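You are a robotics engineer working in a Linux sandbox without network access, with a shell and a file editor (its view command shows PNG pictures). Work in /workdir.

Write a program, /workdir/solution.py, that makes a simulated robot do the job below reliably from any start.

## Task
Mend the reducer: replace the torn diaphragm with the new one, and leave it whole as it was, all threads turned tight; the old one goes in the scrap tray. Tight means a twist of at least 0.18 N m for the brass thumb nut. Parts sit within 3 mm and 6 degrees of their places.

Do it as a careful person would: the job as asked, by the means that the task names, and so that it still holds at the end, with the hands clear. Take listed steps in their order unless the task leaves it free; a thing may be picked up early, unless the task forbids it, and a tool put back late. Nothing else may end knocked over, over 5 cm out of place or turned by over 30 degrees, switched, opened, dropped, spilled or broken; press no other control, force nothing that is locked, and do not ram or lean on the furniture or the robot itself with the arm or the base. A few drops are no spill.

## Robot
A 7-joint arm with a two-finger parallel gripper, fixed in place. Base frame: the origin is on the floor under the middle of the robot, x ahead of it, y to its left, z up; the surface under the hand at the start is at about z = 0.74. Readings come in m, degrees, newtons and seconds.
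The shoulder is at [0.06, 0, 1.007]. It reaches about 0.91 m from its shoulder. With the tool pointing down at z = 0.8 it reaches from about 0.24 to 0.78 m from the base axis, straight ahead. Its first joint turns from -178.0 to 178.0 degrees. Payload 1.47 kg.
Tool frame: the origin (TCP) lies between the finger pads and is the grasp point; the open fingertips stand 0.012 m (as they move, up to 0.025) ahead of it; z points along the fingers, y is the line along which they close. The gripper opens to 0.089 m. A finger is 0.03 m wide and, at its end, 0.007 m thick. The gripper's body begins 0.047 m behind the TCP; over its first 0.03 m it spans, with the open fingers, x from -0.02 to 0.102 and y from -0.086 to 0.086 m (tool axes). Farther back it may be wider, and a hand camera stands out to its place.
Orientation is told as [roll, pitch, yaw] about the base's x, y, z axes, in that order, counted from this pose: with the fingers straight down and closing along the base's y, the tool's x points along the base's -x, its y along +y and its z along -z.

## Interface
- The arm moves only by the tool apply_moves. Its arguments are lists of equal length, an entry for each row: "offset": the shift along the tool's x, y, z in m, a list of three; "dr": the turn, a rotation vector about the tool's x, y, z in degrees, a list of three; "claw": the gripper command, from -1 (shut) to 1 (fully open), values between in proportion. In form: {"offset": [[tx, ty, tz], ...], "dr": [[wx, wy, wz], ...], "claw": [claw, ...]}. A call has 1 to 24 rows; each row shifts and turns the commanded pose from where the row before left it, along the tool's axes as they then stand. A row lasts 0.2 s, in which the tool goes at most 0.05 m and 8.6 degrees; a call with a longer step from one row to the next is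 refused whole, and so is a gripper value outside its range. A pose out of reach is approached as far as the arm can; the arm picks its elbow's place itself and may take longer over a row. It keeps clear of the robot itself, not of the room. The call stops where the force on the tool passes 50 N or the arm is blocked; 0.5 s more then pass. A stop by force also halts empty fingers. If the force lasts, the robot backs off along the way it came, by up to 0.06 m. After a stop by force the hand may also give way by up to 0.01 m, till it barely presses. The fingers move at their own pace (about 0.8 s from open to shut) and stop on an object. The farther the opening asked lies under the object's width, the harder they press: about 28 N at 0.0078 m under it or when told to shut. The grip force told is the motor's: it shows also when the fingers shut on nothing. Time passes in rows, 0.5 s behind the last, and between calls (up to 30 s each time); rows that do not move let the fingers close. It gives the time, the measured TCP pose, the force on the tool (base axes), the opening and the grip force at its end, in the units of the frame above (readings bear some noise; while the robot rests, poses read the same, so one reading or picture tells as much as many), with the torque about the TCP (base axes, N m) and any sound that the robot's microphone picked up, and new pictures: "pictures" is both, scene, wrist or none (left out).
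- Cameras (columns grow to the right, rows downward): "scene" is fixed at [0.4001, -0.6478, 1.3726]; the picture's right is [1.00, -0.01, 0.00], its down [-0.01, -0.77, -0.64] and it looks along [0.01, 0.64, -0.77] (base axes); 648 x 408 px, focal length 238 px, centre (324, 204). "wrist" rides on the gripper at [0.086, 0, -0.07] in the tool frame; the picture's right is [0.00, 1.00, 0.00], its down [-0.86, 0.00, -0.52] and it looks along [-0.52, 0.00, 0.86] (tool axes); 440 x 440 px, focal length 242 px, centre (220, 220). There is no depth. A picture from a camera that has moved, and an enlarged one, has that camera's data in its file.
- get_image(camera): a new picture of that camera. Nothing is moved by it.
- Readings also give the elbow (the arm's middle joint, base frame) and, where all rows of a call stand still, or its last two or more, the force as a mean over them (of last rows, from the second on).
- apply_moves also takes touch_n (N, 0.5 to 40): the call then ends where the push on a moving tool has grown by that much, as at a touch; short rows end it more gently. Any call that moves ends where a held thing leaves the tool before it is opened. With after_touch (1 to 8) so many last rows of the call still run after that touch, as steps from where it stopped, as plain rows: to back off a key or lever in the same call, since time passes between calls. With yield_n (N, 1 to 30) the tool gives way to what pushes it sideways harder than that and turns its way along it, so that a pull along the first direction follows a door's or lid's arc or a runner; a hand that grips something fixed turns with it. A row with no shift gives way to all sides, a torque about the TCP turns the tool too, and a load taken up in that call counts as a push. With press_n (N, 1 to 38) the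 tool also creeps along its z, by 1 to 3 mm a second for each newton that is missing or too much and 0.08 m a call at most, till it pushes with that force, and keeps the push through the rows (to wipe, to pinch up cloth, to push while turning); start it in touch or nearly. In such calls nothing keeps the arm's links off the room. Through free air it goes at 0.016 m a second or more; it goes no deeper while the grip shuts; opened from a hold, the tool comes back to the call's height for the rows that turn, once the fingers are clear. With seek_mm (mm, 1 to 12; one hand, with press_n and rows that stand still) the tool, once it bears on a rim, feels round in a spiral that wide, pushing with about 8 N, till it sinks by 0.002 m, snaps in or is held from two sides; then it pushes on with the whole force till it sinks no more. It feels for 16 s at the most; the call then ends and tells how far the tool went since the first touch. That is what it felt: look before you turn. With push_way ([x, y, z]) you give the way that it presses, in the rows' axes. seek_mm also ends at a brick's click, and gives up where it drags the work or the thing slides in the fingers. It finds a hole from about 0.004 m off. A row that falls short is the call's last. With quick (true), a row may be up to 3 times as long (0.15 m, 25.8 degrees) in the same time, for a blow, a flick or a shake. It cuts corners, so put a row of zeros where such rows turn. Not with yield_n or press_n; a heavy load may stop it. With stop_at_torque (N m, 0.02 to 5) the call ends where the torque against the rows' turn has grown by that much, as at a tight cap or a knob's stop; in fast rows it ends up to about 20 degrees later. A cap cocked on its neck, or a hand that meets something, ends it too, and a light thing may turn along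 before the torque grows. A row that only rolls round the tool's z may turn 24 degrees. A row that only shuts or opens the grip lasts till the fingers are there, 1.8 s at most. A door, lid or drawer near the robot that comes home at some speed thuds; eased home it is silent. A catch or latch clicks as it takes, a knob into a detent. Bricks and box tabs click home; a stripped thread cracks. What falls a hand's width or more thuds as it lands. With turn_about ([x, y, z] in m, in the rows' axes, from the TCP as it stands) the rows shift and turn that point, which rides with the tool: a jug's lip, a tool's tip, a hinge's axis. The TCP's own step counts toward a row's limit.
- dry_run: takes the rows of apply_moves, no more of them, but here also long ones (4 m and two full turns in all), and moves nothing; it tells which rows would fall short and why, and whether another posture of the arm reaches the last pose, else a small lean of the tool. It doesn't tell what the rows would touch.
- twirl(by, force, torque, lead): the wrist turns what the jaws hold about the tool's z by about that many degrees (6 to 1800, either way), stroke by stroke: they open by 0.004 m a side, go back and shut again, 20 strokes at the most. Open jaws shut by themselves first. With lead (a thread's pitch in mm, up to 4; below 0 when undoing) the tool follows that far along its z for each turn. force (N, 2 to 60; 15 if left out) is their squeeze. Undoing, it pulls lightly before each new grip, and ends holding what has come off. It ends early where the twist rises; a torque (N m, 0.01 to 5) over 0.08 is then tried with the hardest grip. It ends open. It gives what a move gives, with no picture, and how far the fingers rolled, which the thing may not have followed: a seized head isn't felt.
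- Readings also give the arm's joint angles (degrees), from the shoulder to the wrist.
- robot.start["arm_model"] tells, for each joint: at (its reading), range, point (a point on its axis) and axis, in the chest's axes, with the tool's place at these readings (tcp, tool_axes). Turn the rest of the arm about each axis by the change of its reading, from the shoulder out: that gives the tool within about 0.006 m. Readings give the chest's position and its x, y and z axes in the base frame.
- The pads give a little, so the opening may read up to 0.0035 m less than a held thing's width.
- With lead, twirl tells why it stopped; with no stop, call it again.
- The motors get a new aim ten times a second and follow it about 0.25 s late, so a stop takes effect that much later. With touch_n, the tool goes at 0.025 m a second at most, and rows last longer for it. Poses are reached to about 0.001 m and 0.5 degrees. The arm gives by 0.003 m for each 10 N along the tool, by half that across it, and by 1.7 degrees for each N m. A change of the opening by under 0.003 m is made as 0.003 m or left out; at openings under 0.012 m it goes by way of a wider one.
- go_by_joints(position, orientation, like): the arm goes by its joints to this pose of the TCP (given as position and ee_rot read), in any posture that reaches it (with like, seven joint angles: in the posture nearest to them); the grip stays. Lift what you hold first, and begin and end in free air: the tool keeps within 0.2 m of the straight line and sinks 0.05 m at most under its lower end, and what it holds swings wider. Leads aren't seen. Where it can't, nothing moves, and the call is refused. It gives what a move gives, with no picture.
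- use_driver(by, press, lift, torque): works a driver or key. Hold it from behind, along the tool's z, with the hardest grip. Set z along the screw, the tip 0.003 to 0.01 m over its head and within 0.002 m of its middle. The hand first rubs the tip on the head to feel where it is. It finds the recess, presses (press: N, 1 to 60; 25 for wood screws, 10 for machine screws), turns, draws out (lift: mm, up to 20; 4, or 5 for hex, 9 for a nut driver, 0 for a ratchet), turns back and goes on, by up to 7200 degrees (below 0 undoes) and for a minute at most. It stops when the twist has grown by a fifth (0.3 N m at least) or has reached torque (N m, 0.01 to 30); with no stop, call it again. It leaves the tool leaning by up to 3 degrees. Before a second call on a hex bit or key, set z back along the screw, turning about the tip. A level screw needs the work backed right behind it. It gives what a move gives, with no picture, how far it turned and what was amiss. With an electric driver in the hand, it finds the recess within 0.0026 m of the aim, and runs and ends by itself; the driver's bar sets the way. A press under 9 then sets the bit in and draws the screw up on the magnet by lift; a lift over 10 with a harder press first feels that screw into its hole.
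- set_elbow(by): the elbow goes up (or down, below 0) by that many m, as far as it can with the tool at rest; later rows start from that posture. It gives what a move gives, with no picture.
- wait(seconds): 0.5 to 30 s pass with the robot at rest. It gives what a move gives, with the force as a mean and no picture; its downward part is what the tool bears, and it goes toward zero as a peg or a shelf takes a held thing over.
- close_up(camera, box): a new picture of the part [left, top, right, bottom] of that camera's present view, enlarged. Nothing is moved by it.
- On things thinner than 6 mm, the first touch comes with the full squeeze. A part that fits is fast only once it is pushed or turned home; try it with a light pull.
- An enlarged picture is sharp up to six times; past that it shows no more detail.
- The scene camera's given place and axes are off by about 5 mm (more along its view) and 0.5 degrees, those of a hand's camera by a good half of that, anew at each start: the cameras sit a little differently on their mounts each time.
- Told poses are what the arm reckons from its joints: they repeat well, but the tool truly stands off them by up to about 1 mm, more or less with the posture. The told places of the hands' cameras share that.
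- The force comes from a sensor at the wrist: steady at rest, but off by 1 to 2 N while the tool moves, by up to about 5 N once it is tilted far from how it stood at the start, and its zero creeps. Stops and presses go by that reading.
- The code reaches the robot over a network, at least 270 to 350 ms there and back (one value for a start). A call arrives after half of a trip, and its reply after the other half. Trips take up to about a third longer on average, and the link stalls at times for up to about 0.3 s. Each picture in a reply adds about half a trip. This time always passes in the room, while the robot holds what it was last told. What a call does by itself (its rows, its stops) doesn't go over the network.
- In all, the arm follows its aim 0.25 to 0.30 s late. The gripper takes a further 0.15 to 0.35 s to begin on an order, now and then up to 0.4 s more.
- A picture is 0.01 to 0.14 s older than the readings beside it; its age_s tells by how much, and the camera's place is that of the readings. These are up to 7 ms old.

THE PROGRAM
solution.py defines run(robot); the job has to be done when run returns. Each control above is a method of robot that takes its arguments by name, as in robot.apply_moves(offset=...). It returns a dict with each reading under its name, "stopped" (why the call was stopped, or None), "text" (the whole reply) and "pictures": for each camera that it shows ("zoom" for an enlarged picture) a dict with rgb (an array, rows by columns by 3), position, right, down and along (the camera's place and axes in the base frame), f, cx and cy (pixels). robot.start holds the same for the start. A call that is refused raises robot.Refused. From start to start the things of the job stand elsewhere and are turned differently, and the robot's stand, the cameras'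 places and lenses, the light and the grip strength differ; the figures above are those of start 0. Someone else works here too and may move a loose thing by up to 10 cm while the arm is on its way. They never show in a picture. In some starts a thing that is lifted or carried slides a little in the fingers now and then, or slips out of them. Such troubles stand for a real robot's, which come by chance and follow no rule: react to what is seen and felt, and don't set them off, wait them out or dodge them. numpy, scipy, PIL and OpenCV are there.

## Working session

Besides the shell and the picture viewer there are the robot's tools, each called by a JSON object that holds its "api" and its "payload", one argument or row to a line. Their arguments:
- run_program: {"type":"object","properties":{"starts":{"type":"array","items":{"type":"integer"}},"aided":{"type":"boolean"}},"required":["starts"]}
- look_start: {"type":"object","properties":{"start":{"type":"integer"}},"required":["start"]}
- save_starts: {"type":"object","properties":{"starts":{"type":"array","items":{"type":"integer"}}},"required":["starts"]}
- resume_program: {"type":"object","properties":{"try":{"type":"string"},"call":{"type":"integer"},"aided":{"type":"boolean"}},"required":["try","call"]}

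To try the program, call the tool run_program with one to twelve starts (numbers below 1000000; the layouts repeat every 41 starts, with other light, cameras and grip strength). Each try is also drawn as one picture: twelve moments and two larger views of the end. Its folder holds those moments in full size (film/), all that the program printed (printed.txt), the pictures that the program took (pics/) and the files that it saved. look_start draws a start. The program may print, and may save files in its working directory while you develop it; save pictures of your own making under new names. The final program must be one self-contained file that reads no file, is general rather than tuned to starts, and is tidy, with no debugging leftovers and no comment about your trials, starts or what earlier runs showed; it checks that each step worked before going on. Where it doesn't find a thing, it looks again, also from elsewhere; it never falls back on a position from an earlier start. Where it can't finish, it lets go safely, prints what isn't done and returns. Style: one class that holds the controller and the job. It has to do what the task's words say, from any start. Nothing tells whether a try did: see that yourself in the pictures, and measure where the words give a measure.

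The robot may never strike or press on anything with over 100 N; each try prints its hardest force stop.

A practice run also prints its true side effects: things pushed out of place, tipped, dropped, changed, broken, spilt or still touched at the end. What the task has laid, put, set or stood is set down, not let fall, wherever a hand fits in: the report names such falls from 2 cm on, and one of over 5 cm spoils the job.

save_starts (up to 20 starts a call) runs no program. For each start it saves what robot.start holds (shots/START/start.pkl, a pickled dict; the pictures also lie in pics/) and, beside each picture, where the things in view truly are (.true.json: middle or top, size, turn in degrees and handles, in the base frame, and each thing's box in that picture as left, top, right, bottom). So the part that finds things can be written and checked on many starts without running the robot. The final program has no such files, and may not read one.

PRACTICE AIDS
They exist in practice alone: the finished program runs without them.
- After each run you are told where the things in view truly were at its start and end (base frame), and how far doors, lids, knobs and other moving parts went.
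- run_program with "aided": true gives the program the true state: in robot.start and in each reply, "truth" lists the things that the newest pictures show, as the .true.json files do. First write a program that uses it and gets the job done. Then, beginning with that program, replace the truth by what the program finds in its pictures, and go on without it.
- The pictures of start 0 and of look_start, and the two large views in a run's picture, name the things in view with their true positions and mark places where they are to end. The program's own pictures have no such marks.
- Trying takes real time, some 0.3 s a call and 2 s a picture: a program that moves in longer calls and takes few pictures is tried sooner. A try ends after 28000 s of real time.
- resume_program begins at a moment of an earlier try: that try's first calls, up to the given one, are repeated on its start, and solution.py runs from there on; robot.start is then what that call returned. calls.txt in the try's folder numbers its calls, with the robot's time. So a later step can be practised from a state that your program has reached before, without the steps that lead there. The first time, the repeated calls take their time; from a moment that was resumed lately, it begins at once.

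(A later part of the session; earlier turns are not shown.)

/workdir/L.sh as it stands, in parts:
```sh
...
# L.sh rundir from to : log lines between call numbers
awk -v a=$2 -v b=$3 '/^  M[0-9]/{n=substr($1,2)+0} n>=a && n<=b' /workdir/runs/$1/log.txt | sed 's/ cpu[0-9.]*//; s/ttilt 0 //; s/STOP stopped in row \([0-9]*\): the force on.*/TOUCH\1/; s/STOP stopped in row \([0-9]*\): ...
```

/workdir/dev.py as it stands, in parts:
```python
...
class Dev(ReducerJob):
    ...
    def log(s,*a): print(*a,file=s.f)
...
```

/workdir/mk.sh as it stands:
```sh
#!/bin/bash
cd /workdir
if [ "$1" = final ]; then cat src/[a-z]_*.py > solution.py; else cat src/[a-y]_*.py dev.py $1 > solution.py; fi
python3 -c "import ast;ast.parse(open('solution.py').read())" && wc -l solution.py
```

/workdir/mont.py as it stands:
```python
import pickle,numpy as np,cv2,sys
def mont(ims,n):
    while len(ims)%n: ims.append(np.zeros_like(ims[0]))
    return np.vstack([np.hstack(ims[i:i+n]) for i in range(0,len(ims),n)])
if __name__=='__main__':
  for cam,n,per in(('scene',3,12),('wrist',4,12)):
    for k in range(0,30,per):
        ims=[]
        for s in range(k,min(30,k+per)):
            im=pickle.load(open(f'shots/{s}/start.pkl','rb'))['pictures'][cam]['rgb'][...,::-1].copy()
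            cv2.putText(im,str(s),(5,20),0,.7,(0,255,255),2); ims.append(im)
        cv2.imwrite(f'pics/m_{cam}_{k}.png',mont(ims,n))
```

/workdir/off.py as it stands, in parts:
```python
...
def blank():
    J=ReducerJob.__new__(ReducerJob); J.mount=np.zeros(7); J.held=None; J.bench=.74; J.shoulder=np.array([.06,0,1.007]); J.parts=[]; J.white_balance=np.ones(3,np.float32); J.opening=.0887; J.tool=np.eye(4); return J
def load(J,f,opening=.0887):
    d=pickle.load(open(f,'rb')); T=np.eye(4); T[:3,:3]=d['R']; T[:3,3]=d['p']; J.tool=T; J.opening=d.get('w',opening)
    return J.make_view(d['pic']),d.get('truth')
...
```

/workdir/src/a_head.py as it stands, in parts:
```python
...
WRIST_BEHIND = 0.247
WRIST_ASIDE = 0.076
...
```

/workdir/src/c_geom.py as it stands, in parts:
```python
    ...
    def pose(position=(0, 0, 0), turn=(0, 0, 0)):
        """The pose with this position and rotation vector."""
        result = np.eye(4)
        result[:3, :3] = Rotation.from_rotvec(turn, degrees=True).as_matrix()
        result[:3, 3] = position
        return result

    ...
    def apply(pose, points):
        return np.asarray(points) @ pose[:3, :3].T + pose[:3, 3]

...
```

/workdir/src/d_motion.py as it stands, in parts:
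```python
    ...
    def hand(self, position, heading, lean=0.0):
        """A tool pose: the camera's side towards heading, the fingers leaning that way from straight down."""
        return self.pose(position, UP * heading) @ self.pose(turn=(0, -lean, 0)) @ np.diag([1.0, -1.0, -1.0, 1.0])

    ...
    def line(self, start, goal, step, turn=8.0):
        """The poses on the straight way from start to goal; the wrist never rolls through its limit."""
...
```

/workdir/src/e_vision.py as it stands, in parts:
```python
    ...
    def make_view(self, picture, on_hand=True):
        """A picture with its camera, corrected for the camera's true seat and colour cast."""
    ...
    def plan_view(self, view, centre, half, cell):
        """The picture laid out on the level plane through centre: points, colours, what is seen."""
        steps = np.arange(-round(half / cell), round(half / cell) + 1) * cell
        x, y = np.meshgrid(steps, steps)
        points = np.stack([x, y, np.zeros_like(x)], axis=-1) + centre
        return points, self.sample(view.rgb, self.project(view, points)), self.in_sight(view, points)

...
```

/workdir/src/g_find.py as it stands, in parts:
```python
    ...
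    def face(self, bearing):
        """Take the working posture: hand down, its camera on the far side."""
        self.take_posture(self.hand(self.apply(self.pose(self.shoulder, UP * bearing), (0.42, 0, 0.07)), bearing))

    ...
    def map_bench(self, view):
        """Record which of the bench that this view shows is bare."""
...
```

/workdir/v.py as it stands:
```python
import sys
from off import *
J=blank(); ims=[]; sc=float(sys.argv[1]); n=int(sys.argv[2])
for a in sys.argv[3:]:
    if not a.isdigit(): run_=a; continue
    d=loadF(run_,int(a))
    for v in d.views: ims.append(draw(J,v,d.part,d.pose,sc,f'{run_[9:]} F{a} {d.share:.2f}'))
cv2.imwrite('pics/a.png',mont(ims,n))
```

View /workdir/pics/a.png

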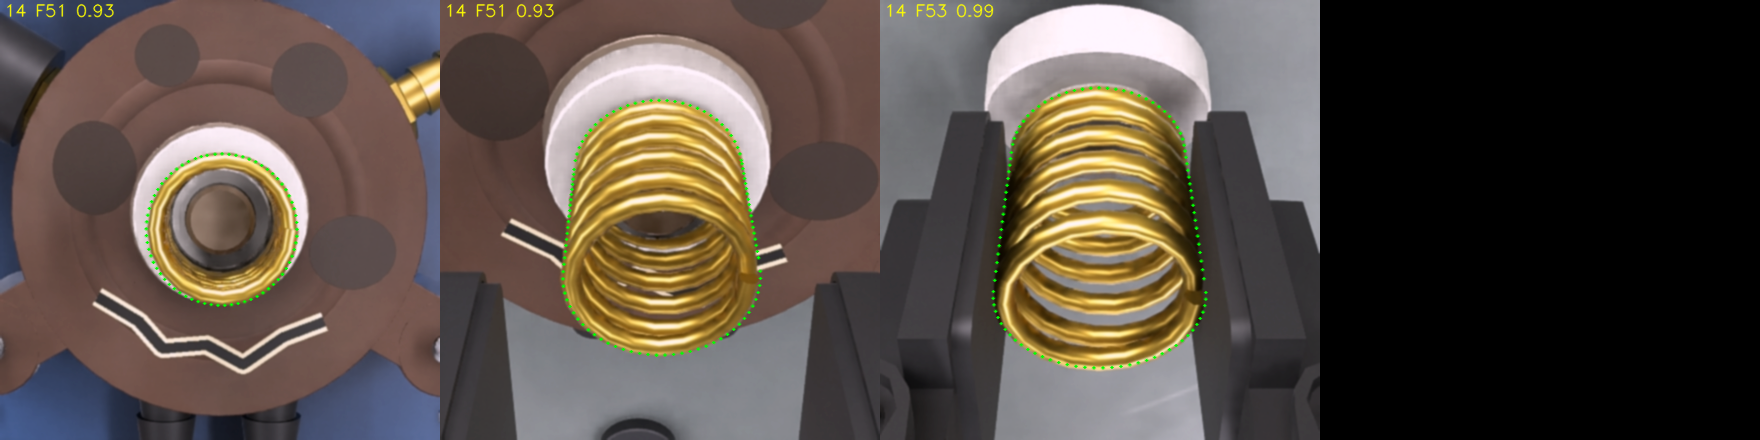

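View /workdir/pics/b.png

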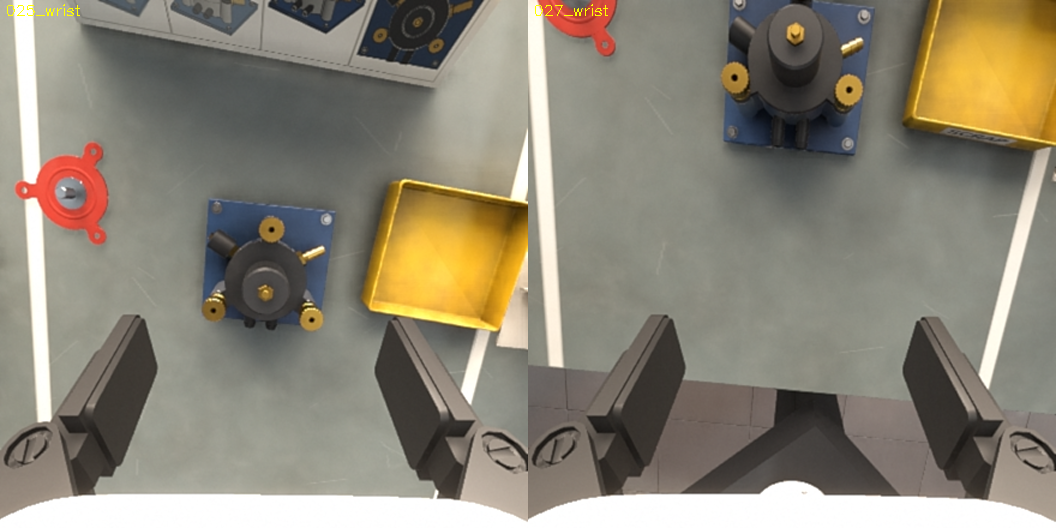

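```bash
cd /workdir && cat > t1.py <<'EOF'
from off import *
import os,re
for r in sorted(glob.glob('runs/01[67]_start*')):
    last={}
    for f in sorted(glob.glob(r+'/F*.pkl')):
        d=pickle.load(open(f,'rb'))
        for t in d['truth'] or []:
            if t['name'] in('scrap','reducer leaflet','temperature sensor') or (t['name']=='diaphragm' and t['centre'][2]<.753):
                p=np.array(t.get('centre') or t.get('top'))
                if t['name'] in last and np.linalg.norm(p-last[t['name']][0])>.0015: print(r[5:],f[-8:],d['who'],d['kind'],t['name'],last[t['name']],p)
                last[t['name']]=(p,f[-7:-4])
EOF
python3 t1.py; grep -h "check_grip" runs/01[67]*/log.txt -H | python3 -c "
import sys,re,numpy as np
for l in sys.stdin:
    d=eval(re.search(r' d (\[.*?\])',l).group(1)); r=eval(re.search(r'rot (\[.*?\])',l).group(1)); sh=float(re.search(r'sh (\S+)',l).group(1))
    if max(map(abs,d))>1.6 or max(map(abs,r))>3 or sh<.4: print(l[5:].replace('/log.txt','').replace(', ',',')[:190].strip())
"
```

```text
017_start7 F039.pkl measure nut scrap (array([ 0.708, -0.026,  0.744]), '038') [ 0.71  -0.026  0.744]
017_start8 F068.pkl measure diaphragm scrap (array([ 0.   , -0.705,  0.744]), '067') [-0.014 -0.705  0.744]
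016_start0:F67 check_grip diaphragm sh 0.71 p[444.3,-604.7,764.4] tilt 4.6 ERR [0.1,-0.3,0.3] yaw -0.4 ttilt 5 z[0.76,0.792] cpu0.1 band [-0.2,-0.0,18.9] d [0.4,-0.0,0.1] rot [-0.4,4.4,-0.1]
016_start0:F76 check_grip diaphragm sh 0.43 p[535.9,-399.7,828.6] tilt 0.2 ERR [-0.5,-2.4,1.7] yaw 3.3 ttilt 4 z[0.821,0.854] cpu0.1 band [0.1,2.2,16.8] d [-0.2,2.2,-0.0] rot [-0.1,-0.1,-1.4
016_start1:F66 check_grip diaphragm sh 0.24 p[760.3,-102.8,764.5] tilt 0.4 ERR [-0.1,3.6,-1.4] yaw -0.8 ttilt 4 z[0.761,0.794] cpu0.1 band [-0.5,-4.1,18.0] d [0.4,-4.1,0.8] rot [-0.3,0.7,-0.
016_start1:F73 check_grip diaphragm sh 0.36 p[710.2,101.0,826.7] tilt 0.6 ERR [-0.4,1.4,-0.4] yaw 0.7 ttilt 0 z[0.826,0.849] cpu0.1 band [0.4,-1.7,17.6] d [0.1,-1.7,0.3] rot [0.1,-0.4,-0.6]
016_start1:F74 check_grip diaphragm sh 0.37 p[710.1,101.3,818.8] tilt 0.4 ERR [-0.4,1.8,-0.3] yaw 1.1 ttilt 0 z[0.818,0.841] cpu0.1 band [0.1,-1.7,17.2] d [-0.2,-1.7,-0.2] rot [0.0,-0.2,-1.0
016_start2:F39 check_grip nut sh 0.95 p[543.6,-165.3,758.4] tilt 3.2 ERR [-0.5,-0.8,-1.1] ttilt 5 z[0.758,0.786] cpu0.0 band [0.1,0.1,15.1] d [-0.2,0.1,0.4] rot [0.0,-3.1,0.0]
016_start2:F67 check_grip diaphragm sh 0.26 p[680.4,-200.5,764.8] tilt 2.1 ERR [-0.5,-1.6,-1.6] yaw 0.0 ttilt 5 z[0.76,0.793] cpu0.1 band [-1.5,1.3,15.5] d [-1.5,1.3,-1.5] rot [0.0,-2.1,-0.2
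016_start2:F74 check_grip diaphragm sh 0.40 p[658.7,-4.6,825.8] tilt 0.0 ERR [0.8,-4.0,-1.2] yaw 0.3 ttilt 0 z[0.827,0.849] cpu0.1 band [-0.0,3.8,17.0] d [0.0,3.8,0.2] rot [-0.0,0.1,-0.5]
016_start3:F42 check_grip nut sh 0.92 p[608.3,175.1,761.3] tilt 4.6 ERR [0.3,-0.4,0.8] ttilt 4 z[0.759,0.787] cpu0.1 band [-2.0,-0.1,12.9] d [-2.1,-0.1,-1.1] rot [0.2,4.5,-0.3]
016_start4:F67 check_grip diaphragm sh 0.75 p[747.3,-213.2,761.8] tilt 3.6 ERR [-0.2,0.3,-1.4] yaw -0.3 ttilt 4 z[0.759,0.791] cpu0.1 band [-0.8,-0.0,18.2] d [0.5,-0.0,0.8] rot [0.4,3.4,0.0]
016_start4:F74 check_grip diaphragm sh 0.32 p[655.7,-4.3,825.9] tilt 1.0 ERR [-0.3,-5.7,-1.2] yaw -0.0 ttilt 0 z[0.827,0.849] cpu0.1 band [-0.3,5.4,17.7] d [-0.1,5.4,-0.2] rot [-0.0,-0.8,0.1
016_start4:F75 check_grip diaphragm sh 0.30 p[654.9,-3.4,817.3] tilt 0.6 ERR [-0.1,-5.6,-0.7] yaw -0.0 ttilt 0 z[0.818,0.841] cpu0.1 band [-0.6,5.1,17.7] d [-0.5,5.1,-0.2] rot [-0.1,-0.4,0.1
016_start5:F67 check_grip diaphragm sh 0.28 p[673.5,-58.3,763.0] tilt 1.1 ERR [-1.0,-2.9,-1.2] yaw -0.1 ttilt 2 z[0.762,0.788] cpu0.1 band [-0.5,-2.4,15.7] d [-0.5,-2.4,-0.1] rot [0.1,-0.8,0
016_start5:F74 check_grip diaphragm sh 0.35 p[657.4,150.5,824.8] tilt 1.3 ERR [-1.2,3.5,-2.4] yaw 0.3 ttilt 0 z[0.827,0.849] cpu0.1 band [-0.2,-3.2,18.3] d [-0.5,-3.2,0.9] rot [0.2,-1.1,-0.7
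016_start5:F75 check_grip diaphragm sh 0.33 p[655.9,150.9,817.0] tilt 2.0 ERR [-0.6,3.3,-2.3] yaw -0.3 ttilt 0 z[0.819,0.841] cpu0.1 band [-0.0,-3.5,18.0] d [-0.4,-3.5,0.6] rot [0.3,-1.8,-0.
016_start5:F123 check_grip nut sh 0.56 p[635.0,203.5,819.2] tilt 3.4 ERR [5.9,-0.2,9.7] ttilt 0 z[0.81,0.835] cpu0.1 band [3.8,0.0,17.8] d [4.3,-0.3,2.2] rot [-0.0,-3.6,-0.0]
017_start12:F67 check_grip diaphragm sh 0.84 p[683.0,-163.1,764.3] tilt 3.3 ERR [0.7,-1.0,-0.0] yaw -0.1 ttilt 4 z[0.761,0.791] cpu0.1 band [-0.4,-0.4,17.9] d [0.3,-0.4,0.3] rot [-0.3,3.1,0.
017_start12:F74 check_grip diaphragm sh 0.35 p[657.4,53.1,827.4] tilt 0.3 ERR [-0.4,4.3,0.4] yaw -1.0 ttilt 0 z[0.826,0.849] cpu0.0 band [-0.2,-5.5,17.0] d [-0.2,-5.5,-0.2] rot [0.2,-0.3,0.5
017_start12:F75 check_grip diaphragm sh 0.33 p[656.6,53.8,818.7] tilt 0.5 ERR [0.2,4.8,0.7] yaw -0.8 ttilt 0 z[0.818,0.84] cpu0.0 band [-0.3,-5.8,17.2] d [-0.3,-5.8,0.0] rot [0.2,-0.6,0.3]
017_start13:F25 check_grip nut sh 0.96 p[278.0,-402.4,758.0] tilt 1.8 ERR [-0.6,-0.6,-1.5] ttilt 3 z[0.758,0.785] cpu0.1 band [3.3,0.1,16.9] d [2.4,0.1,1.7] rot [0.1,-2.1,0.1]
017_start13:F70 check_grip diaphragm sh 0.33 p[351.1,-673.6,764.0] tilt 1.0 ERR [0.2,-1.9,-1.3] yaw -0.4 ttilt 6 z[0.757,0.794] cpu0.0 band [-0.6,2.5,18.1] d [-0.3,2.5,-0.8] rot [0.2,-1.2,-0
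017_start13:F78 check_grip diaphragm sh 0.34 p[466.1,-467.2,817.1] tilt 0.4 ERR [-1.3,1.4,-2.0] yaw 1.3 ttilt 0 z[0.818,0.841] cpu0.1 band [-0.5,-0.9,16.2] d [-0.4,0.2,-0.1] rot [-0.0,-0.4,0
017_start14:F32 check_grip nut sh 0.48 p[542.2,-165.9,762.1] tilt 7.9 ERR [1.2,-1.1,0.5] ttilt 19 z[0.756,0.791] cpu0.1 band [-1.2,-0.4,14.7] d [-1.2,-0.4,-0.2] rot [-0.0,-8.0,-0.1]
017_start14:F197 check_grip diaphragm sh 0.26 p[684.3,-209.1,767.2] tilt 0.3 ERR [0.8,-1.0,3.2] yaw -0.7 ttilt 3 z[0.761,0.79] cpu0.1 band [-0.7,0.3,15.4] d [-1.1,0.3,-1.0] rot [-0.2,0.3,0.4
017_start14:F204 check_grip diaphragm sh 0.42 p[660.2,2.8,829.0] tilt 0.3 ERR [0.4,2.2,2.0] yaw -2.5 ttilt 0 z[0.826,0.849] cpu0.1 band [-0.3,-4.2,16.4] d [-0.0,-4.2,0.0] rot [0.3,-0.2,1.8]
017_start15:F68 check_grip diaphragm sh 0.30 p[582.1,358.1,763.2] tilt 0.1 ERR [-0.8,1.3,-1.8] yaw -2.0 ttilt 4 z[0.76,0.791] cpu0.1 band [-0.8,-2.5,16.2] d [-0.0,-2.5,-0.2] rot [0.0,-0.4,0.
017_start15:F75 check_grip diaphragm sh 0.37 p[466.5,535.9,826.3] tilt 2.0 ERR [-0.8,-0.1,-1.1] yaw 0.7 ttilt 0 z[0.827,0.849] cpu0.1 band [1.0,0.2,16.8] d [-0.4,0.2,-0.4] rot [0.0,-1.9,-0.9
017_start15:F76 check_grip diaphragm sh 0.36 p[465.9,536.6,818.1] tilt 2.3 ERR [-0.5,0.9,-1.4] yaw 0.9 ttilt 0 z[0.819,0.841] cpu0.1 band [1.0,-0.6,17.0] d [-0.4,-0.6,-0.1] rot [-0.4,-2.1,-0
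017_start16:F77 check_grip diaphragm sh 0.35 p[468.0,-461.5,824.7] tilt 1.4 ERR [-0.1,5.2,-2.0] yaw -1.8 ttilt 0 z[0.827,0.849] cpu0.0 band [0.9,-5.2,17.3] d [1.0,-5.2,0.7] rot [0.1,-1.3,-0.
017_start16:F78 check_grip diaphragm sh 0.35 p[467.8,-460.5,815.6] tilt 0.9 ERR [-0.6,6.0,-1.3] yaw -1.6 ttilt 0 z[0.817,0.84] cpu0.0 band [0.3,-5.6,17.3] d [0.4,-5.6,0.8] rot [0.0,-0.8,-0.6
017_start17:F32 check_grip nut sh 0.46 p[572.2,-295.2,761.4] tilt 1.1 ERR [-2.2,-0.2,-0.1] ttilt 19 z[0.756,0.792] cpu0.0 band [-3.9,0.4,12.0] d [-4.3,0.4,-2.3] rot [-0.0,1.0,0.0]
017_start17:F67 check_grip diaphragm sh 0.29 p[321.1,-632.5,762.2] tilt 1.2 ERR [0.1,-2.1,-1.1] yaw -1.8 ttilt 2 z[0.761,0.787] cpu0.0 band [-0.8,1.9,15.5] d [-0.8,1.9,-0.7] rot [-0.3,-0.9,0
017_start17:F74 check_grip diaphragm sh 0.39 p[467.5,-463.5,824.6] tilt 0.8 ERR [-0.3,3.4,-1.5] yaw -0.3 ttilt 0 z[0.825,0.848] cpu0.0 band [-0.6,-3.3,17.6] d [0.2,-3.3,0.5] rot [0.2,-1.0,0.
017_start17:F75 check_grip diaphragm sh 0.37 p[467.3,-462.9,816.4] tilt 1.2 ERR [-0.6,3.8,-0.8] yaw -0.6 ttilt 0 z[0.817,0.84] cpu0.0 band [-0.7,-3.5,17.4] d [0.1,-3.5,0.3] rot [0.2,-1.0,0.5
017_start6:F68 check_grip diaphragm sh 0.29 p[394.0,-693.5,762.9] tilt 1.4 ERR [0.8,-0.9,-0.8] yaw 0.4 ttilt 4 z[0.761,0.79] cpu0.1 band [0.9,1.3,20.3] d [0.2,1.3,-0.3] rot [-0.1,1.2,-0.7]
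017_start6:F75 check_grip diaphragm sh 0.30 p[468.8,-460.8,825.7] tilt 0.3 ERR [1.2,6.3,-0.2] yaw 0.2 ttilt 0 z[0.826,0.848] cpu0.0 band [0.0,-5.9,18.9] d [0.2,-5.9,-0.1] rot [0.1,0.3,0.1]
017_start6:F76 check_grip diaphragm sh 0.34 p[467.2,-461.5,817.6] tilt 0.9 ERR [0.7,5.7,0.8] yaw 0.6 ttilt 0 z[0.817,0.839] cpu0.0 band [-0.8,-5.4,18.6] d [-0.6,-5.4,-0.5] rot [0.0,0.9,-0.4]
017_start7:F25 check_grip nut sh 0.52 p[528.7,44.5,759.0] tilt 7.6 ERR [0.3,-0.4,-0.6] ttilt 18 z[0.755,0.789] cpu0.1 band [0.3,0.1,14.8] d [1.1,0.1,1.0] rot [0.0,-7.8,0.1]
017_start7:F76 check_grip diaphragm sh 0.38 p[660.3,198.6,826.7] tilt 0.3 ERR [-0.9,-1.1,-0.3] yaw -1.4 ttilt 0 z[0.827,0.849] cpu0.0 band [-0.4,0.3,16.5] d [0.2,0.3,0.3] rot [-0.0,-0.1,1.2]
017_start7:F77 check_grip diaphragm sh 0.33 p[663.0,198.0,817.5] tilt 0.5 ERR [-1.3,-4.6,-0.4] yaw 0.3 ttilt 0 z[0.818,0.84] cpu0.1 band [-0.4,4.0,16.3] d [0.1,4.0,0.0] rot [-0.2,-0.4,-0.3]
017_start8:F32 check_grip nut sh 0.90 p[43.4,-529.4,760.0] tilt 5.0 ERR [0.3,-0.6,1.5] ttilt 5 z[0.758,0.785] cpu0.1 band [-0.8,-0.2,13.6] d [-1.3,-0.2,-0.5] rot [0.1,5.0,-0.1]
017_start8:F67 check_grip diaphragm sh 0.32 p[-1.2,-691.2,763.5] tilt 2.4 ERR [-0.4,1.7,-1.0] yaw -0.2 ttilt 3 z[0.76,0.789] cpu0.1 band [-0.1,-2.4,16.8] d [0.1,-2.4,-0.2] rot [0.2,-2.0,0.1]
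017_start8:F75 check_grip diaphragm sh 0.37 p[198.7,-660.0,818.3] tilt 0.8 ERR [-0.2,-1.4,0.2] yaw -2.2 ttilt 0 z[0.818,0.84] cpu0.1 band [-0.8,0.8,16.8] d [0.1,-0.1,0.4] rot [0.3,0.6,0.5]
017_start9:F67 check_grip diaphragm sh 0.28 p[729.2,-66.2,764.2] tilt 0.3 ERR [0.0,1.4,-0.8] yaw 0.8 ttilt 1 z[0.764,0.789] cpu0.1 band [-0.3,-1.2,16.5] d [0.5,-1.2,0.5] rot [-0.2,0.7,-0.3]
017_start9:F74 check_grip diaphragm sh 0.32 p[658.5,152.7,824.9] tilt 0.9 ERR [1.7,4.3,3.1] yaw 3.7 ttilt 0 z[0.822,0.845] cpu0.1 band [2.1,-3.9,18.5] d [2.4,-3.9,1.6] rot [0.2,1.0,0.6]
017_start9:F75 check_grip diaphragm sh 0.34 p[658.6,154.0,816.6] tilt 1.4 ERR [1.9,4.4,3.8] yaw 3.2 ttilt 0 z[0.813,0.836] cpu0.0 band [2.0,-3.6,18.3] d [2.3,-3.6,1.4] rot [0.1,1.3,1.1]
017_start9:F85 check_grip diaphragm sh 0.32 p[658.7,153.8,826.9] tilt 0.8 ERR [0.7,3.9,-0.0] yaw -0.9 ttilt 0 z[0.827,0.849] cpu0.1 band [-1.2,-3.6,16.0] d [-0.3,-3.6,0.1] rot [0.2,-0.7,1.0]
017_start9:F86 check_grip diaphragm sh 0.34 p[657.9,153.7,818.0] tilt 1.1 ERR [-0.0,4.0,0.1] yaw -1.0 ttilt 0 z[0.818,0.841] cpu0.1 band [-1.1,-4.2,15.8] d [-0.3,-4.2,-0.2] rot [0.3,-1.0,1.1
017_start9:F89 check_grip diaphragm sh 0.31 p[658.9,153.0,826.6] tilt 2.7 ERR [0.1,3.4,2.8] yaw -1.3 ttilt 5 z[0.817,0.853] cpu0.1 band [0.7,-3.0,14.9] d [0.0,-3.0,-0.6] rot [0.2,-2.7,1.5]
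017_start9:F90 check_grip diaphragm sh 0.36 p[659.4,153.1,818.1] tilt 2.7 ERR [0.6,3.4,3.2] yaw -1.5 ttilt 5 z[0.807,0.844] cpu0.1 band [0.9,-2.8,15.0] d [0.2,-2.8,-0.6] rot [0.2,-2.7,1.6]
```

```bash
cd /workdir && grep -B16 -A22 "^F123" runs/016_start5/log.txt | sed 's/ cpu[0-9.]*//; s/, /,/g; s/^  //; s/\([^0-9]\)0\./\1./g; s/ j\[.*\]  $//' | cut -c1-170; echo; grep -B13 "^F32" runs/017_start17/log.txt | sed 's/ cpu[0-9.]*//; s/, /,/g; s/^  //; s/\([^0-9]\)0\./\1./g; s/ j\[.*\]  $//' | cut -c1-170
```

```text
M613 t1331 comes_off<start_thread p[.6301,.2018,.8428] r[.1,-1.2,64.7] F[-.1,.5,2.6] Mz.02 w.0248 g28
M614 t1333 comes_off<start_thread p[.6301,.2018,.8428] r[.1,-1.3,64.7] F[2.8,2.3,.7] Mz.01 w.0248 g28
M615 t1336 comes_off<start_thread p[.6301,.2018,.8428] r[.1,-1.2,64.7] F[2.9,2.5,-3.2] Mz.01 w.0248 g28
M616 t1340 start_thread<refit_nut p[.6302,.202,.8432] r[.1,-1.2,-160.8] F[9.8,5.0,-15.5] Mz-.02 w.0248 g28
F122 check_grip nut sh .94 p[630.0,201.6,809.2] tilt 1.7 ERR [-.5,-.4,-1.4] ttilt 0 z[.81,.835] band [-.5,.3,15.6] d [-.0,.1,.4] rot [-.0,1.8,.0]
M618 t1345 start_thread<refit_nut p[.6299,.2016,.844] r[.1,-2.5,-25.3] F[16.6,7.7,-25.9] Mz-.03 w.0248 g28
M619 t1346 start_thread<refit_nut p[.6297,.2016,.8442] r[.2,-3.0,-25.7] F[19.1,8.7,-31.8] Mz.02 w.0248 g28
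M620 t1348 lower<start_thread p[.6297,.2016,.8442] r[.3,-3.0,-25.7] F[17.8,8.1,-29.1] Mz.02 w.0248 g28
M621 t1350 lower<start_thread p[.6296,.2016,.8442] r[.3,-3.1,-25.7] F[14.3,6.4,-24.9] Mz.00 w.0248 g28
M622 t1352 lower<start_thread p[.6295,.2017,.8443] r[.4,-3.3,-25.7] F[14.9,6.5,-22.8] Mz.00 w.0248 g28
M623 t1358 swing<turn_nut p[.6306,.2016,.8444] r[.5,-3.5,143.9] F[12.0,5.6,-22.6] Mz.03 w.0248 g28
M624 t1361 swing<turn_nut p[.6299,.2012,.844] r[.6,-3.4,64.4] F[15.2,6.4,-24.4] Mz.02 w.0248 g28
M625 t1363 comes_off<start_thread p[.6299,.2012,.844] r[.6,-3.4,64.4] F[20.2,8.6,-28.7] Mz.02 w.0248 g28
M626 t1365 comes_off<start_thread p[.6299,.2012,.844] r[.6,-3.4,64.4] F[22.1,9.1,-31.8] Mz.01 w.0248 g28
M627 t1367 comes_off<start_thread p[.6285,.1976,.8534] r[.7,-3.0,64.2] F[8.8,2.2,-17.6] Mz-.03 w.0248 g28
M628 t1371 start_thread<refit_nut p[.6331,.2031,.8556] r[.5,-2.7,-160.6] F[6.9,1.3,-11.9] Mz-.02 w.0248 g28
F123 check_grip nut sh .56 p[635.0,203.5,819.2] tilt 3.4 ERR [5.9,-.2,9.7] ttilt 0 z[.81,.835] band [3.8,.0,17.8] d [4.3,-.3,2.2] rot [-.0,-3.6,-.0]
M630 t1376 start_thread<refit_nut p[.628,.2023,.8563] r[.4,.9,-25.3] F[-2.4,3.4,-6.5] Mz-.03 w.0248 g28
M631 t1379 start_thread<refit_nut p[.629,.2022,.8564] r[.2,1.7,-25.2] F[-17.5,1.9,7.7] Mz-.03 w.0248 g27
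M632 t1381 lower<start_thread p[.6299,.2016,.8555] r[.3,1.6,-25.2] F[-17.1,.8,9.7] Mz-.03 w.0248 g28
M633 t1383 lower<start_thread p[.6308,.2012,.8548] r[.4,1.5,-25.2] F[-15.5,1.1,10.5] Mz-.01 w.0248 g29
M634 t1385 lower<start_thread p[.6324,.2005,.8532] r[.4,1.4,-25.3] F[-14.8,.1,11.6] Mz.01 w.0248 g28
M635 t1387 lower<start_thread p[.6337,.1999,.852] r[.4,1.3,-25.3] F[-14.6,-.2,13.1] Mz.01 w.0248 g28
M636 t1389 lower<start_thread p[.6348,.1994,.8506] r[.4,1.2,-25.3] F[-13.9,-.6,13.6] Mz.02 w.0248 g28
M637 t1391 lower<start_thread p[.6357,.1992,.8494] r[.4,1.2,-25.3] F[-14.1,-1.4,14.7] Mz.02 w.0248 g28
M638 t1395 swing<turn_nut p[.6327,.1952,.848] r[.2,1.2,-68.0] F[-3.0,-.9,1.6] Mz.00 w.0248 g28 j[8,-4,-91] STOP stopped in row 6: the torque grew by the amount asked; the
M639 t1396 release<regrip p[.6336,.1952,.8478] r[.2,1.2,-68.0] F[.4,.8,-.2] Mz-.01 w.0320 g0
M640 t1398 swing<regrip p[.634,.196,.8477] r[.4,1.0,-25.4] F[.9,1.9,.4] Mz-.03 w.0324 g1
M641 t1399 regrip<run_down p[.6291,.2005,.8421] r[.1,.3,-25.6] F[.3,.6,-.2] Mz-.01 w.0320 g0
M642 t1401 grip<regrip p[.6293,.2018,.8423] r[.0,.1,-25.5] F[.6,3.0,-.5] Mz-.01 w.0252 g28
M643 t1404 swing<turn_nut p[.6299,.2011,.8416] r[.2,.1,64.5] F[-.2,1.4,2.5] Mz.01 w.0252 g28
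M644 t1406 release<regrip p[.6293,.2006,.8406] r[.2,.1,64.4] F[.5,.6,-.3] Mz.00 w.0324 g0
M645 t1409 swing<regrip p[.629,.2006,.8409] r[-.3,.1,-25.2] F[.7,.5,-.1] Mz-.01 w.0324 g0
M646 t1410 regrip<run_down p[.6305,.2018,.8411] r[-.3,.1,-25.2] F[.5,.4,-.5] Mz.00 w.0324 g0
M647 t1412 grip<regrip p[.6304,.2019,.8421] r[-.3,.1,-25.3] F[-.6,-.3,-.3] Mz.00 w.0252 g28
M648 t1415 swing<turn_nut p[.6304,.2019,.8413] r[.2,-.1,64.6] F[-.8,.5,1.7] Mz-.02 w.0252 g28
M649 t1417 release<regrip p[.6302,.2019,.84] r[.2,-.1,64.7] F[.4,.6,-.3] Mz-.01 w.0324 g0
M650 t1420 swing<regrip p[.6306,.2021,.8406] r[-.4,.2,-25.4] F[.6,.7,-.4] Mz-.02 w.0324 g0
M651 t1422 grip<regrip p[.6301,.2018,.8405] r[-.4,.2,-25.5] F[-.4,-.7,.4] Mz-.01 w.0252 g28

M134 t294 grip<unscrew p[.4828,-.4087,.842] r[.0,-.1,.6] F[-.1,-.1,.1] Mz.02 w.0247 g28
M135 t298 swing<turn_nut p[.4823,-.4091,.8428] r[-.1,-.2,-89.1] F[-.5,-2.5,-3.7] Mz.05 w.0247 g28
M136 t300 release<wind p[.4825,-.4091,.843] r[.0,-.2,-89.2] F[.2,.0,.0] Mz.02 w.0328 g0
M137 t304 swing<wind p[.4816,-.4087,.845] r[-.2,.1,.6] F[.2,-.1,.3] Mz.02 w.0328 g0
M138 t305 wind<unscrew p[.4823,-.4086,.8417] r[.0,.1,.8] F[.2,-.2,.1] Mz.02 w.0328 g0
M139 t306 grip<unscrew p[.4823,-.4087,.842] r[.0,.0,.8] F[.3,-.5,.3] Mz.03 w.0247 g28
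M140 t310 swing<turn_nut p[.4826,-.4083,.8441] r[.1,-.1,-89.1] F[.2,-.1,-.8] Mz.02 w.0244 g28
M141 t312 comes_off<unscrew p[.4826,-.4084,.846] r[.1,-.1,-89.2] F[.2,-.2,-.7] Mz.02 w.0244 g28
M142 t315 comes_off<unscrew p[.4827,-.4084,.8481] r[.1,-.1,-89.2] F[.0,-.1,-.7] Mz.02 w.0244 g28
M143 t317 comes_off<unscrew p[.4825,-.4083,.85] r[.1,-.1,-89.2] F[.1,-.3,-.7] Mz.01 w.0244 g28
M144 t318 travel<set_down p[.4821,-.4086,.9001] r[-.1,.1,-89.2] F[.1,.0,-.2] Mz.01 w.0244 g28
M145 t323 travel<set_down p[.5766,-.2963,.8977] r[-.1,.2,150.2] F[.1,-.7,-.9] Mz.02 w.0244 g28
M146 t328 travel<set_down p[.5755,-.2967,.7919] r[-.1,.1,150.1] F[.0,-.2,-.5] Mz.02 w.0244 g28
F32 check_grip nut sh .46 p[572.2,-295.2,761.4] tilt 1.1 ERR [-2.2,-.2,-.1] ttilt 19 z[.756,.792] band [-3.9,.4,12.0] d [-4.3,.4,-2.3] rot [-.0,1.0,.0]
```

```bash
cd /workdir && cat > t2.py <<'EOF'
from off import *
import sys
from PIL import Image
def pic(f):
    j=json.load(open(f[:-4]+'.json')); j['rgb']=np.array(Image.open(f).convert('RGB')); return j
if __name__=='__main__':
  print(open('runs/017_start11/pics/027_wrist.json').read()[:400])
  J=blank(); J.bare=None; J.base=J.pose([.5374,-.396,.74])
  fs=sorted(glob.glob('runs/017_start11/pics/*wrist.png')); print(fs)
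  v=J.make_view(pic(fs[1]),False); _,c,s=J.plan_view(v,J.base[:3,3],.25,.005); u=np.median(c[s],0); print(u)
  v=J.make_view(pic(fs[-1]),False); v.rgb*=u.mean()/u
  J.map_bench(v); _,c,s=J.plan_view(v,J.base[:3,3],.45,.005); l=cv2.GaussianBlur(np.log(c+10),(0,0),.8)
  g=l@(-.5,1,-.5); y=l@(1,0,-1)
  ims=[c[...,::-1],np.dstack([J.bare*200]*3),np.dstack([128+g/.08*128]*3),np.dstack([128+y/.6*128]*3)]
  cv2.imwrite('pics/a.png',mont([cv2.resize(i.clip(0,255).astype(np.uint8),None,fx=2,fy=2) for i in ims],4))
EOF
python3 t2.py
```

```text
{"position": [0.4293, -0.3065, 1.1193], "right": [-0.6383, -0.7699, -0.0023], "down": [-0.7555, 0.6258, 0.1937], "along": [-0.1476, 0.1253, -0.981], "f": 241.7, "cx": 220.0, "cy": 220.0, "age_s": 0.026}
['runs/017_start11/pics/000_wrist.png', 'runs/017_start11/pics/004_wrist.png', 'runs/017_start11/pics/025_wrist.png', 'runs/017_start11/pics/027_wrist.png']
[128.7229 125.7555 102.6019]
```

View /workdir/pics/a.png

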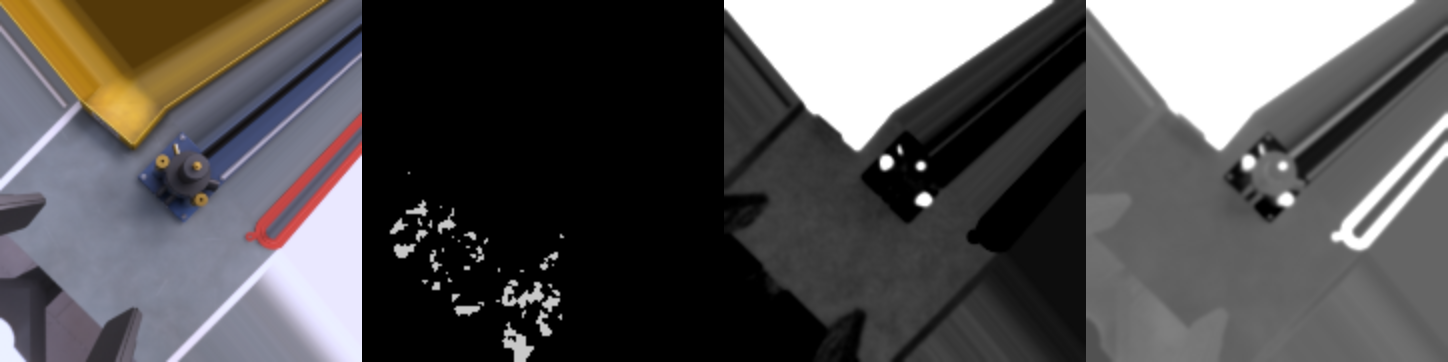

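```bash
cd /workdir && cat > t3.py <<'EOF'
from t2 import *
import re
for r in sorted(glob.glob('runs/01[67]_start*')):
  J=blank(); b=eval(re.search(r'base (\[.*?\])',open(r+'/log.txt').read()).group(1)); J.base=J.pose(np.array(b)/1000)
  out=[]
  for f in sorted(glob.glob(r+'/pics/*wrist.png'))[1:6]:
    v=J.make_view(pic(f),False); _,c,s=J.plan_view(v,J.base[:3,3],.25,.005); l=np.log(c[s]+10)
    m=np.median(l-l.mean(1,keepdims=True),0); u=np.median(l,0)
    out.append('%.3f/%.2f/%d'%(m@(-.5,1,-.5),m@(1,0,-1),np.median(c[s])))
    if len(out)==1: out.append('(%.3f/%.2f)'%(u@(-.5,1,-.5),u@(1,0,-1)))
  print(r[9:],*out)
EOF
python3 t3.py;  python3 v.py 1 4 017_start7 40 25 016_start3 76 77
```

```text
start0 0.071/0.13/99 (0.099/0.24) 0.070/0.13/100 0.071/0.13/110 0.072/0.13/87 0.070/0.13/106
start1 0.031/0.04/96 (0.050/0.13) 0.031/0.04/97 0.033/0.03/101 0.032/0.02/111 0.034/0.03/100
start2 0.042/-0.01/91 (0.055/0.07) 0.042/-0.01/91 0.042/-0.01/92 0.043/-0.01/96 0.042/-0.01/97
start3 0.062/-0.09/96 (0.073/0.00) 0.062/-0.09/89 0.062/-0.09/97 0.062/-0.09/98 0.062/-0.09/98
start4 0.045/-0.01/157 (0.060/0.10) 0.045/-0.01/147 0.045/-0.01/153 0.045/-0.01/159 0.045/-0.01/159
start5 0.046/-0.02/136 (0.056/0.01) 0.046/-0.02/140 0.046/-0.02/147 0.043/-0.02/134 0.048/-0.02/127
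start10 0.034/0.02/122 (0.063/0.13) 0.034/0.02/136 0.033/0.02/133 0.035/0.01/119 0.033/0.01/132
start11 0.039/0.07/118 (0.082/0.21) 0.038/0.07/124 0.039/0.07/126
start12 0.044/-0.01/97 (0.053/0.02) 0.044/-0.01/106 0.044/-0.01/110 0.044/-0.01/110 0.042/-0.01/118
start13 0.035/0.04/135 (0.040/0.05) 0.035/0.04/134 0.033/0.03/156 0.034/0.03/134 0.033/0.03/150
start14 0.036/-0.04/123 (0.053/0.02) 0.036/-0.04/110 0.035/-0.04/110 0.035/-0.04/120 0.034/-0.04/118
start15 0.041/0.02/94 (0.052/0.07) 0.040/0.02/86 0.041/0.02/96 0.040/0.02/92 0.041/0.02/96
start16 0.046/-0.04/117 (0.077/0.10) 0.046/-0.04/114 0.045/-0.04/140 0.049/-0.05/112 0.046/-0.05/123
start17 0.031/0.02/99 (0.055/0.12) 0.030/0.02/95 0.031/0.02/108 0.030/0.02/119 0.029/0.02/106
start6 0.026/0.06/101 (0.034/0.10) 0.026/0.06/108 0.026/0.06/104 0.027/0.06/103 0.025/0.06/129
start7 0.024/-0.08/100 (0.033/-0.03) 0.024/-0.08/102 0.024/-0.09/103 0.025/-0.09/91 0.023/-0.09/102
start8 0.046/0.05/114 (0.084/0.19) 0.046/0.04/112 0.046/0.04/117 0.045/0.04/111 0.047/0.04/106
start9 0.046/-0.05/115 (0.057/0.01) 0.046/-0.05/113 0.046/-0.05/113 0.047/-0.05/111 0.044/-0.05/127
```

View /workdir/pics/a.png

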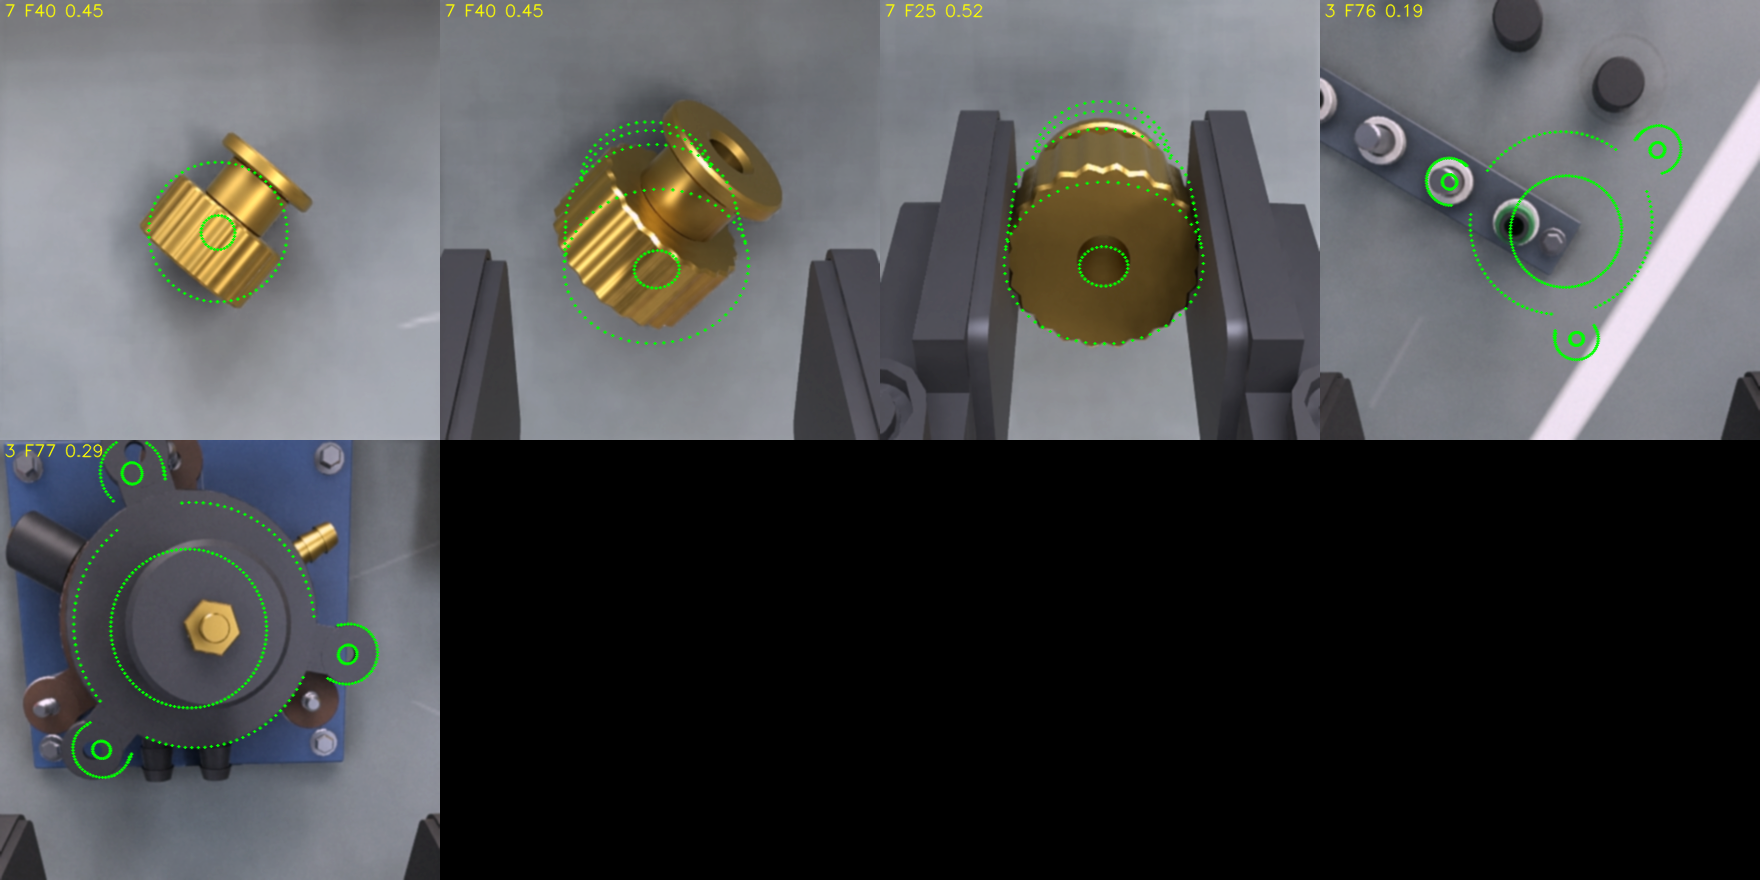

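```bash
cd /workdir && cat > x3.py <<'EOF'

def run(robot):
    j=Dev(robot); j.robot.log=lambda *a:0
    j.face(0); first=True
    def dry(goal):
        path=j.line(j.tool,goal,.03,10); steps=[np.linalg.inv(a)@b for a,b in zip([j.tool]+path,path)]
        return robot.dry_run(offset=[r[:3,3].tolist() for r in steps],dr=[Rotation.from_matrix(r[:3,:3]).as_rotvec(degrees=True).tolist() for r in steps],claw=[1]*len(steps))
    seen=set()
    for lean in (-25,0,20,55):
        for r in (.2,.26,.34,.42,.5,.58):
            out=[]
            for turn in (0,45,90,135,-90):
                g=j.hand((.06+r,0,.775 if lean!=20 else .95),turn,lean); o=dry(g)
                x,y,z=j.apply(np.linalg.inv(g),j.shoulder); w=np.hypot(np.hypot(x,y)-WRIST_ASIDE,z+WRIST_BEHIND)
                key=''.join(c for c in o['text'] if not c.isdigit())[:60]
                if key not in seen and len(seen)<5: seen.add(key); j.log({k:str(v)[:400] for k,v in o.items()})
                out.append('%.2f:%s'%(w,o['text'][:22].replace('\n',' ')))
            j.log(lean,r,out)
EOF
./mk.sh x3.py
```

```text
1301 solution.py
```

{"api": "run_program", "payload": {
  "starts": [10],
  "aided": true
}}

```text
start 10: the program ran to its end; ended at 45 s after 121 calls; force stops 0; side effects: none; picture: runs/018_start10/film.png
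truly, at the start (base frame, m): diaphragm middle [0.598, 0.191, 0.751], turned 55.0 degrees; reducer cover middle [0.673, 0.0, 0.827], turned -90.0 degrees; brass thumb nut middle [0.72, 0.0, 0.817], turned -90.0 degrees; brass thumb nut middle [0.63, 0.052, 0.817], turned -90.0 degrees; brass thumb nut middle [0.63, -0.052, 0.817], turned -90.0 degrees; torn diaphragm middle [0.673, 0.0, 0.809], turned -90.0 degrees; scrap top [0.724, -0.195, 0.744], turned -75.0 degrees
truly, at the end (base frame, m): diaphragm middle [0.598, 0.191, 0.751], turned 55.0 degrees; reducer cover middle [0.673, 0.0, 0.827], turned -90.0 degrees; brass thumb nut middle [0.72, 0.0, 0.817], turned -90.0 degrees; brass thumb nut middle [0.63, 0.052, 0.817], turned -90.0 degrees; brass thumb nut middle [0.63, -0.052, 0.817], turned -90.0 degrees; torn diaphragm middle [0.673, 0.0, 0.809], turned -90.0 degrees; scrap top [0.724, -0.195, 0.744], turned -75.0 degrees
```

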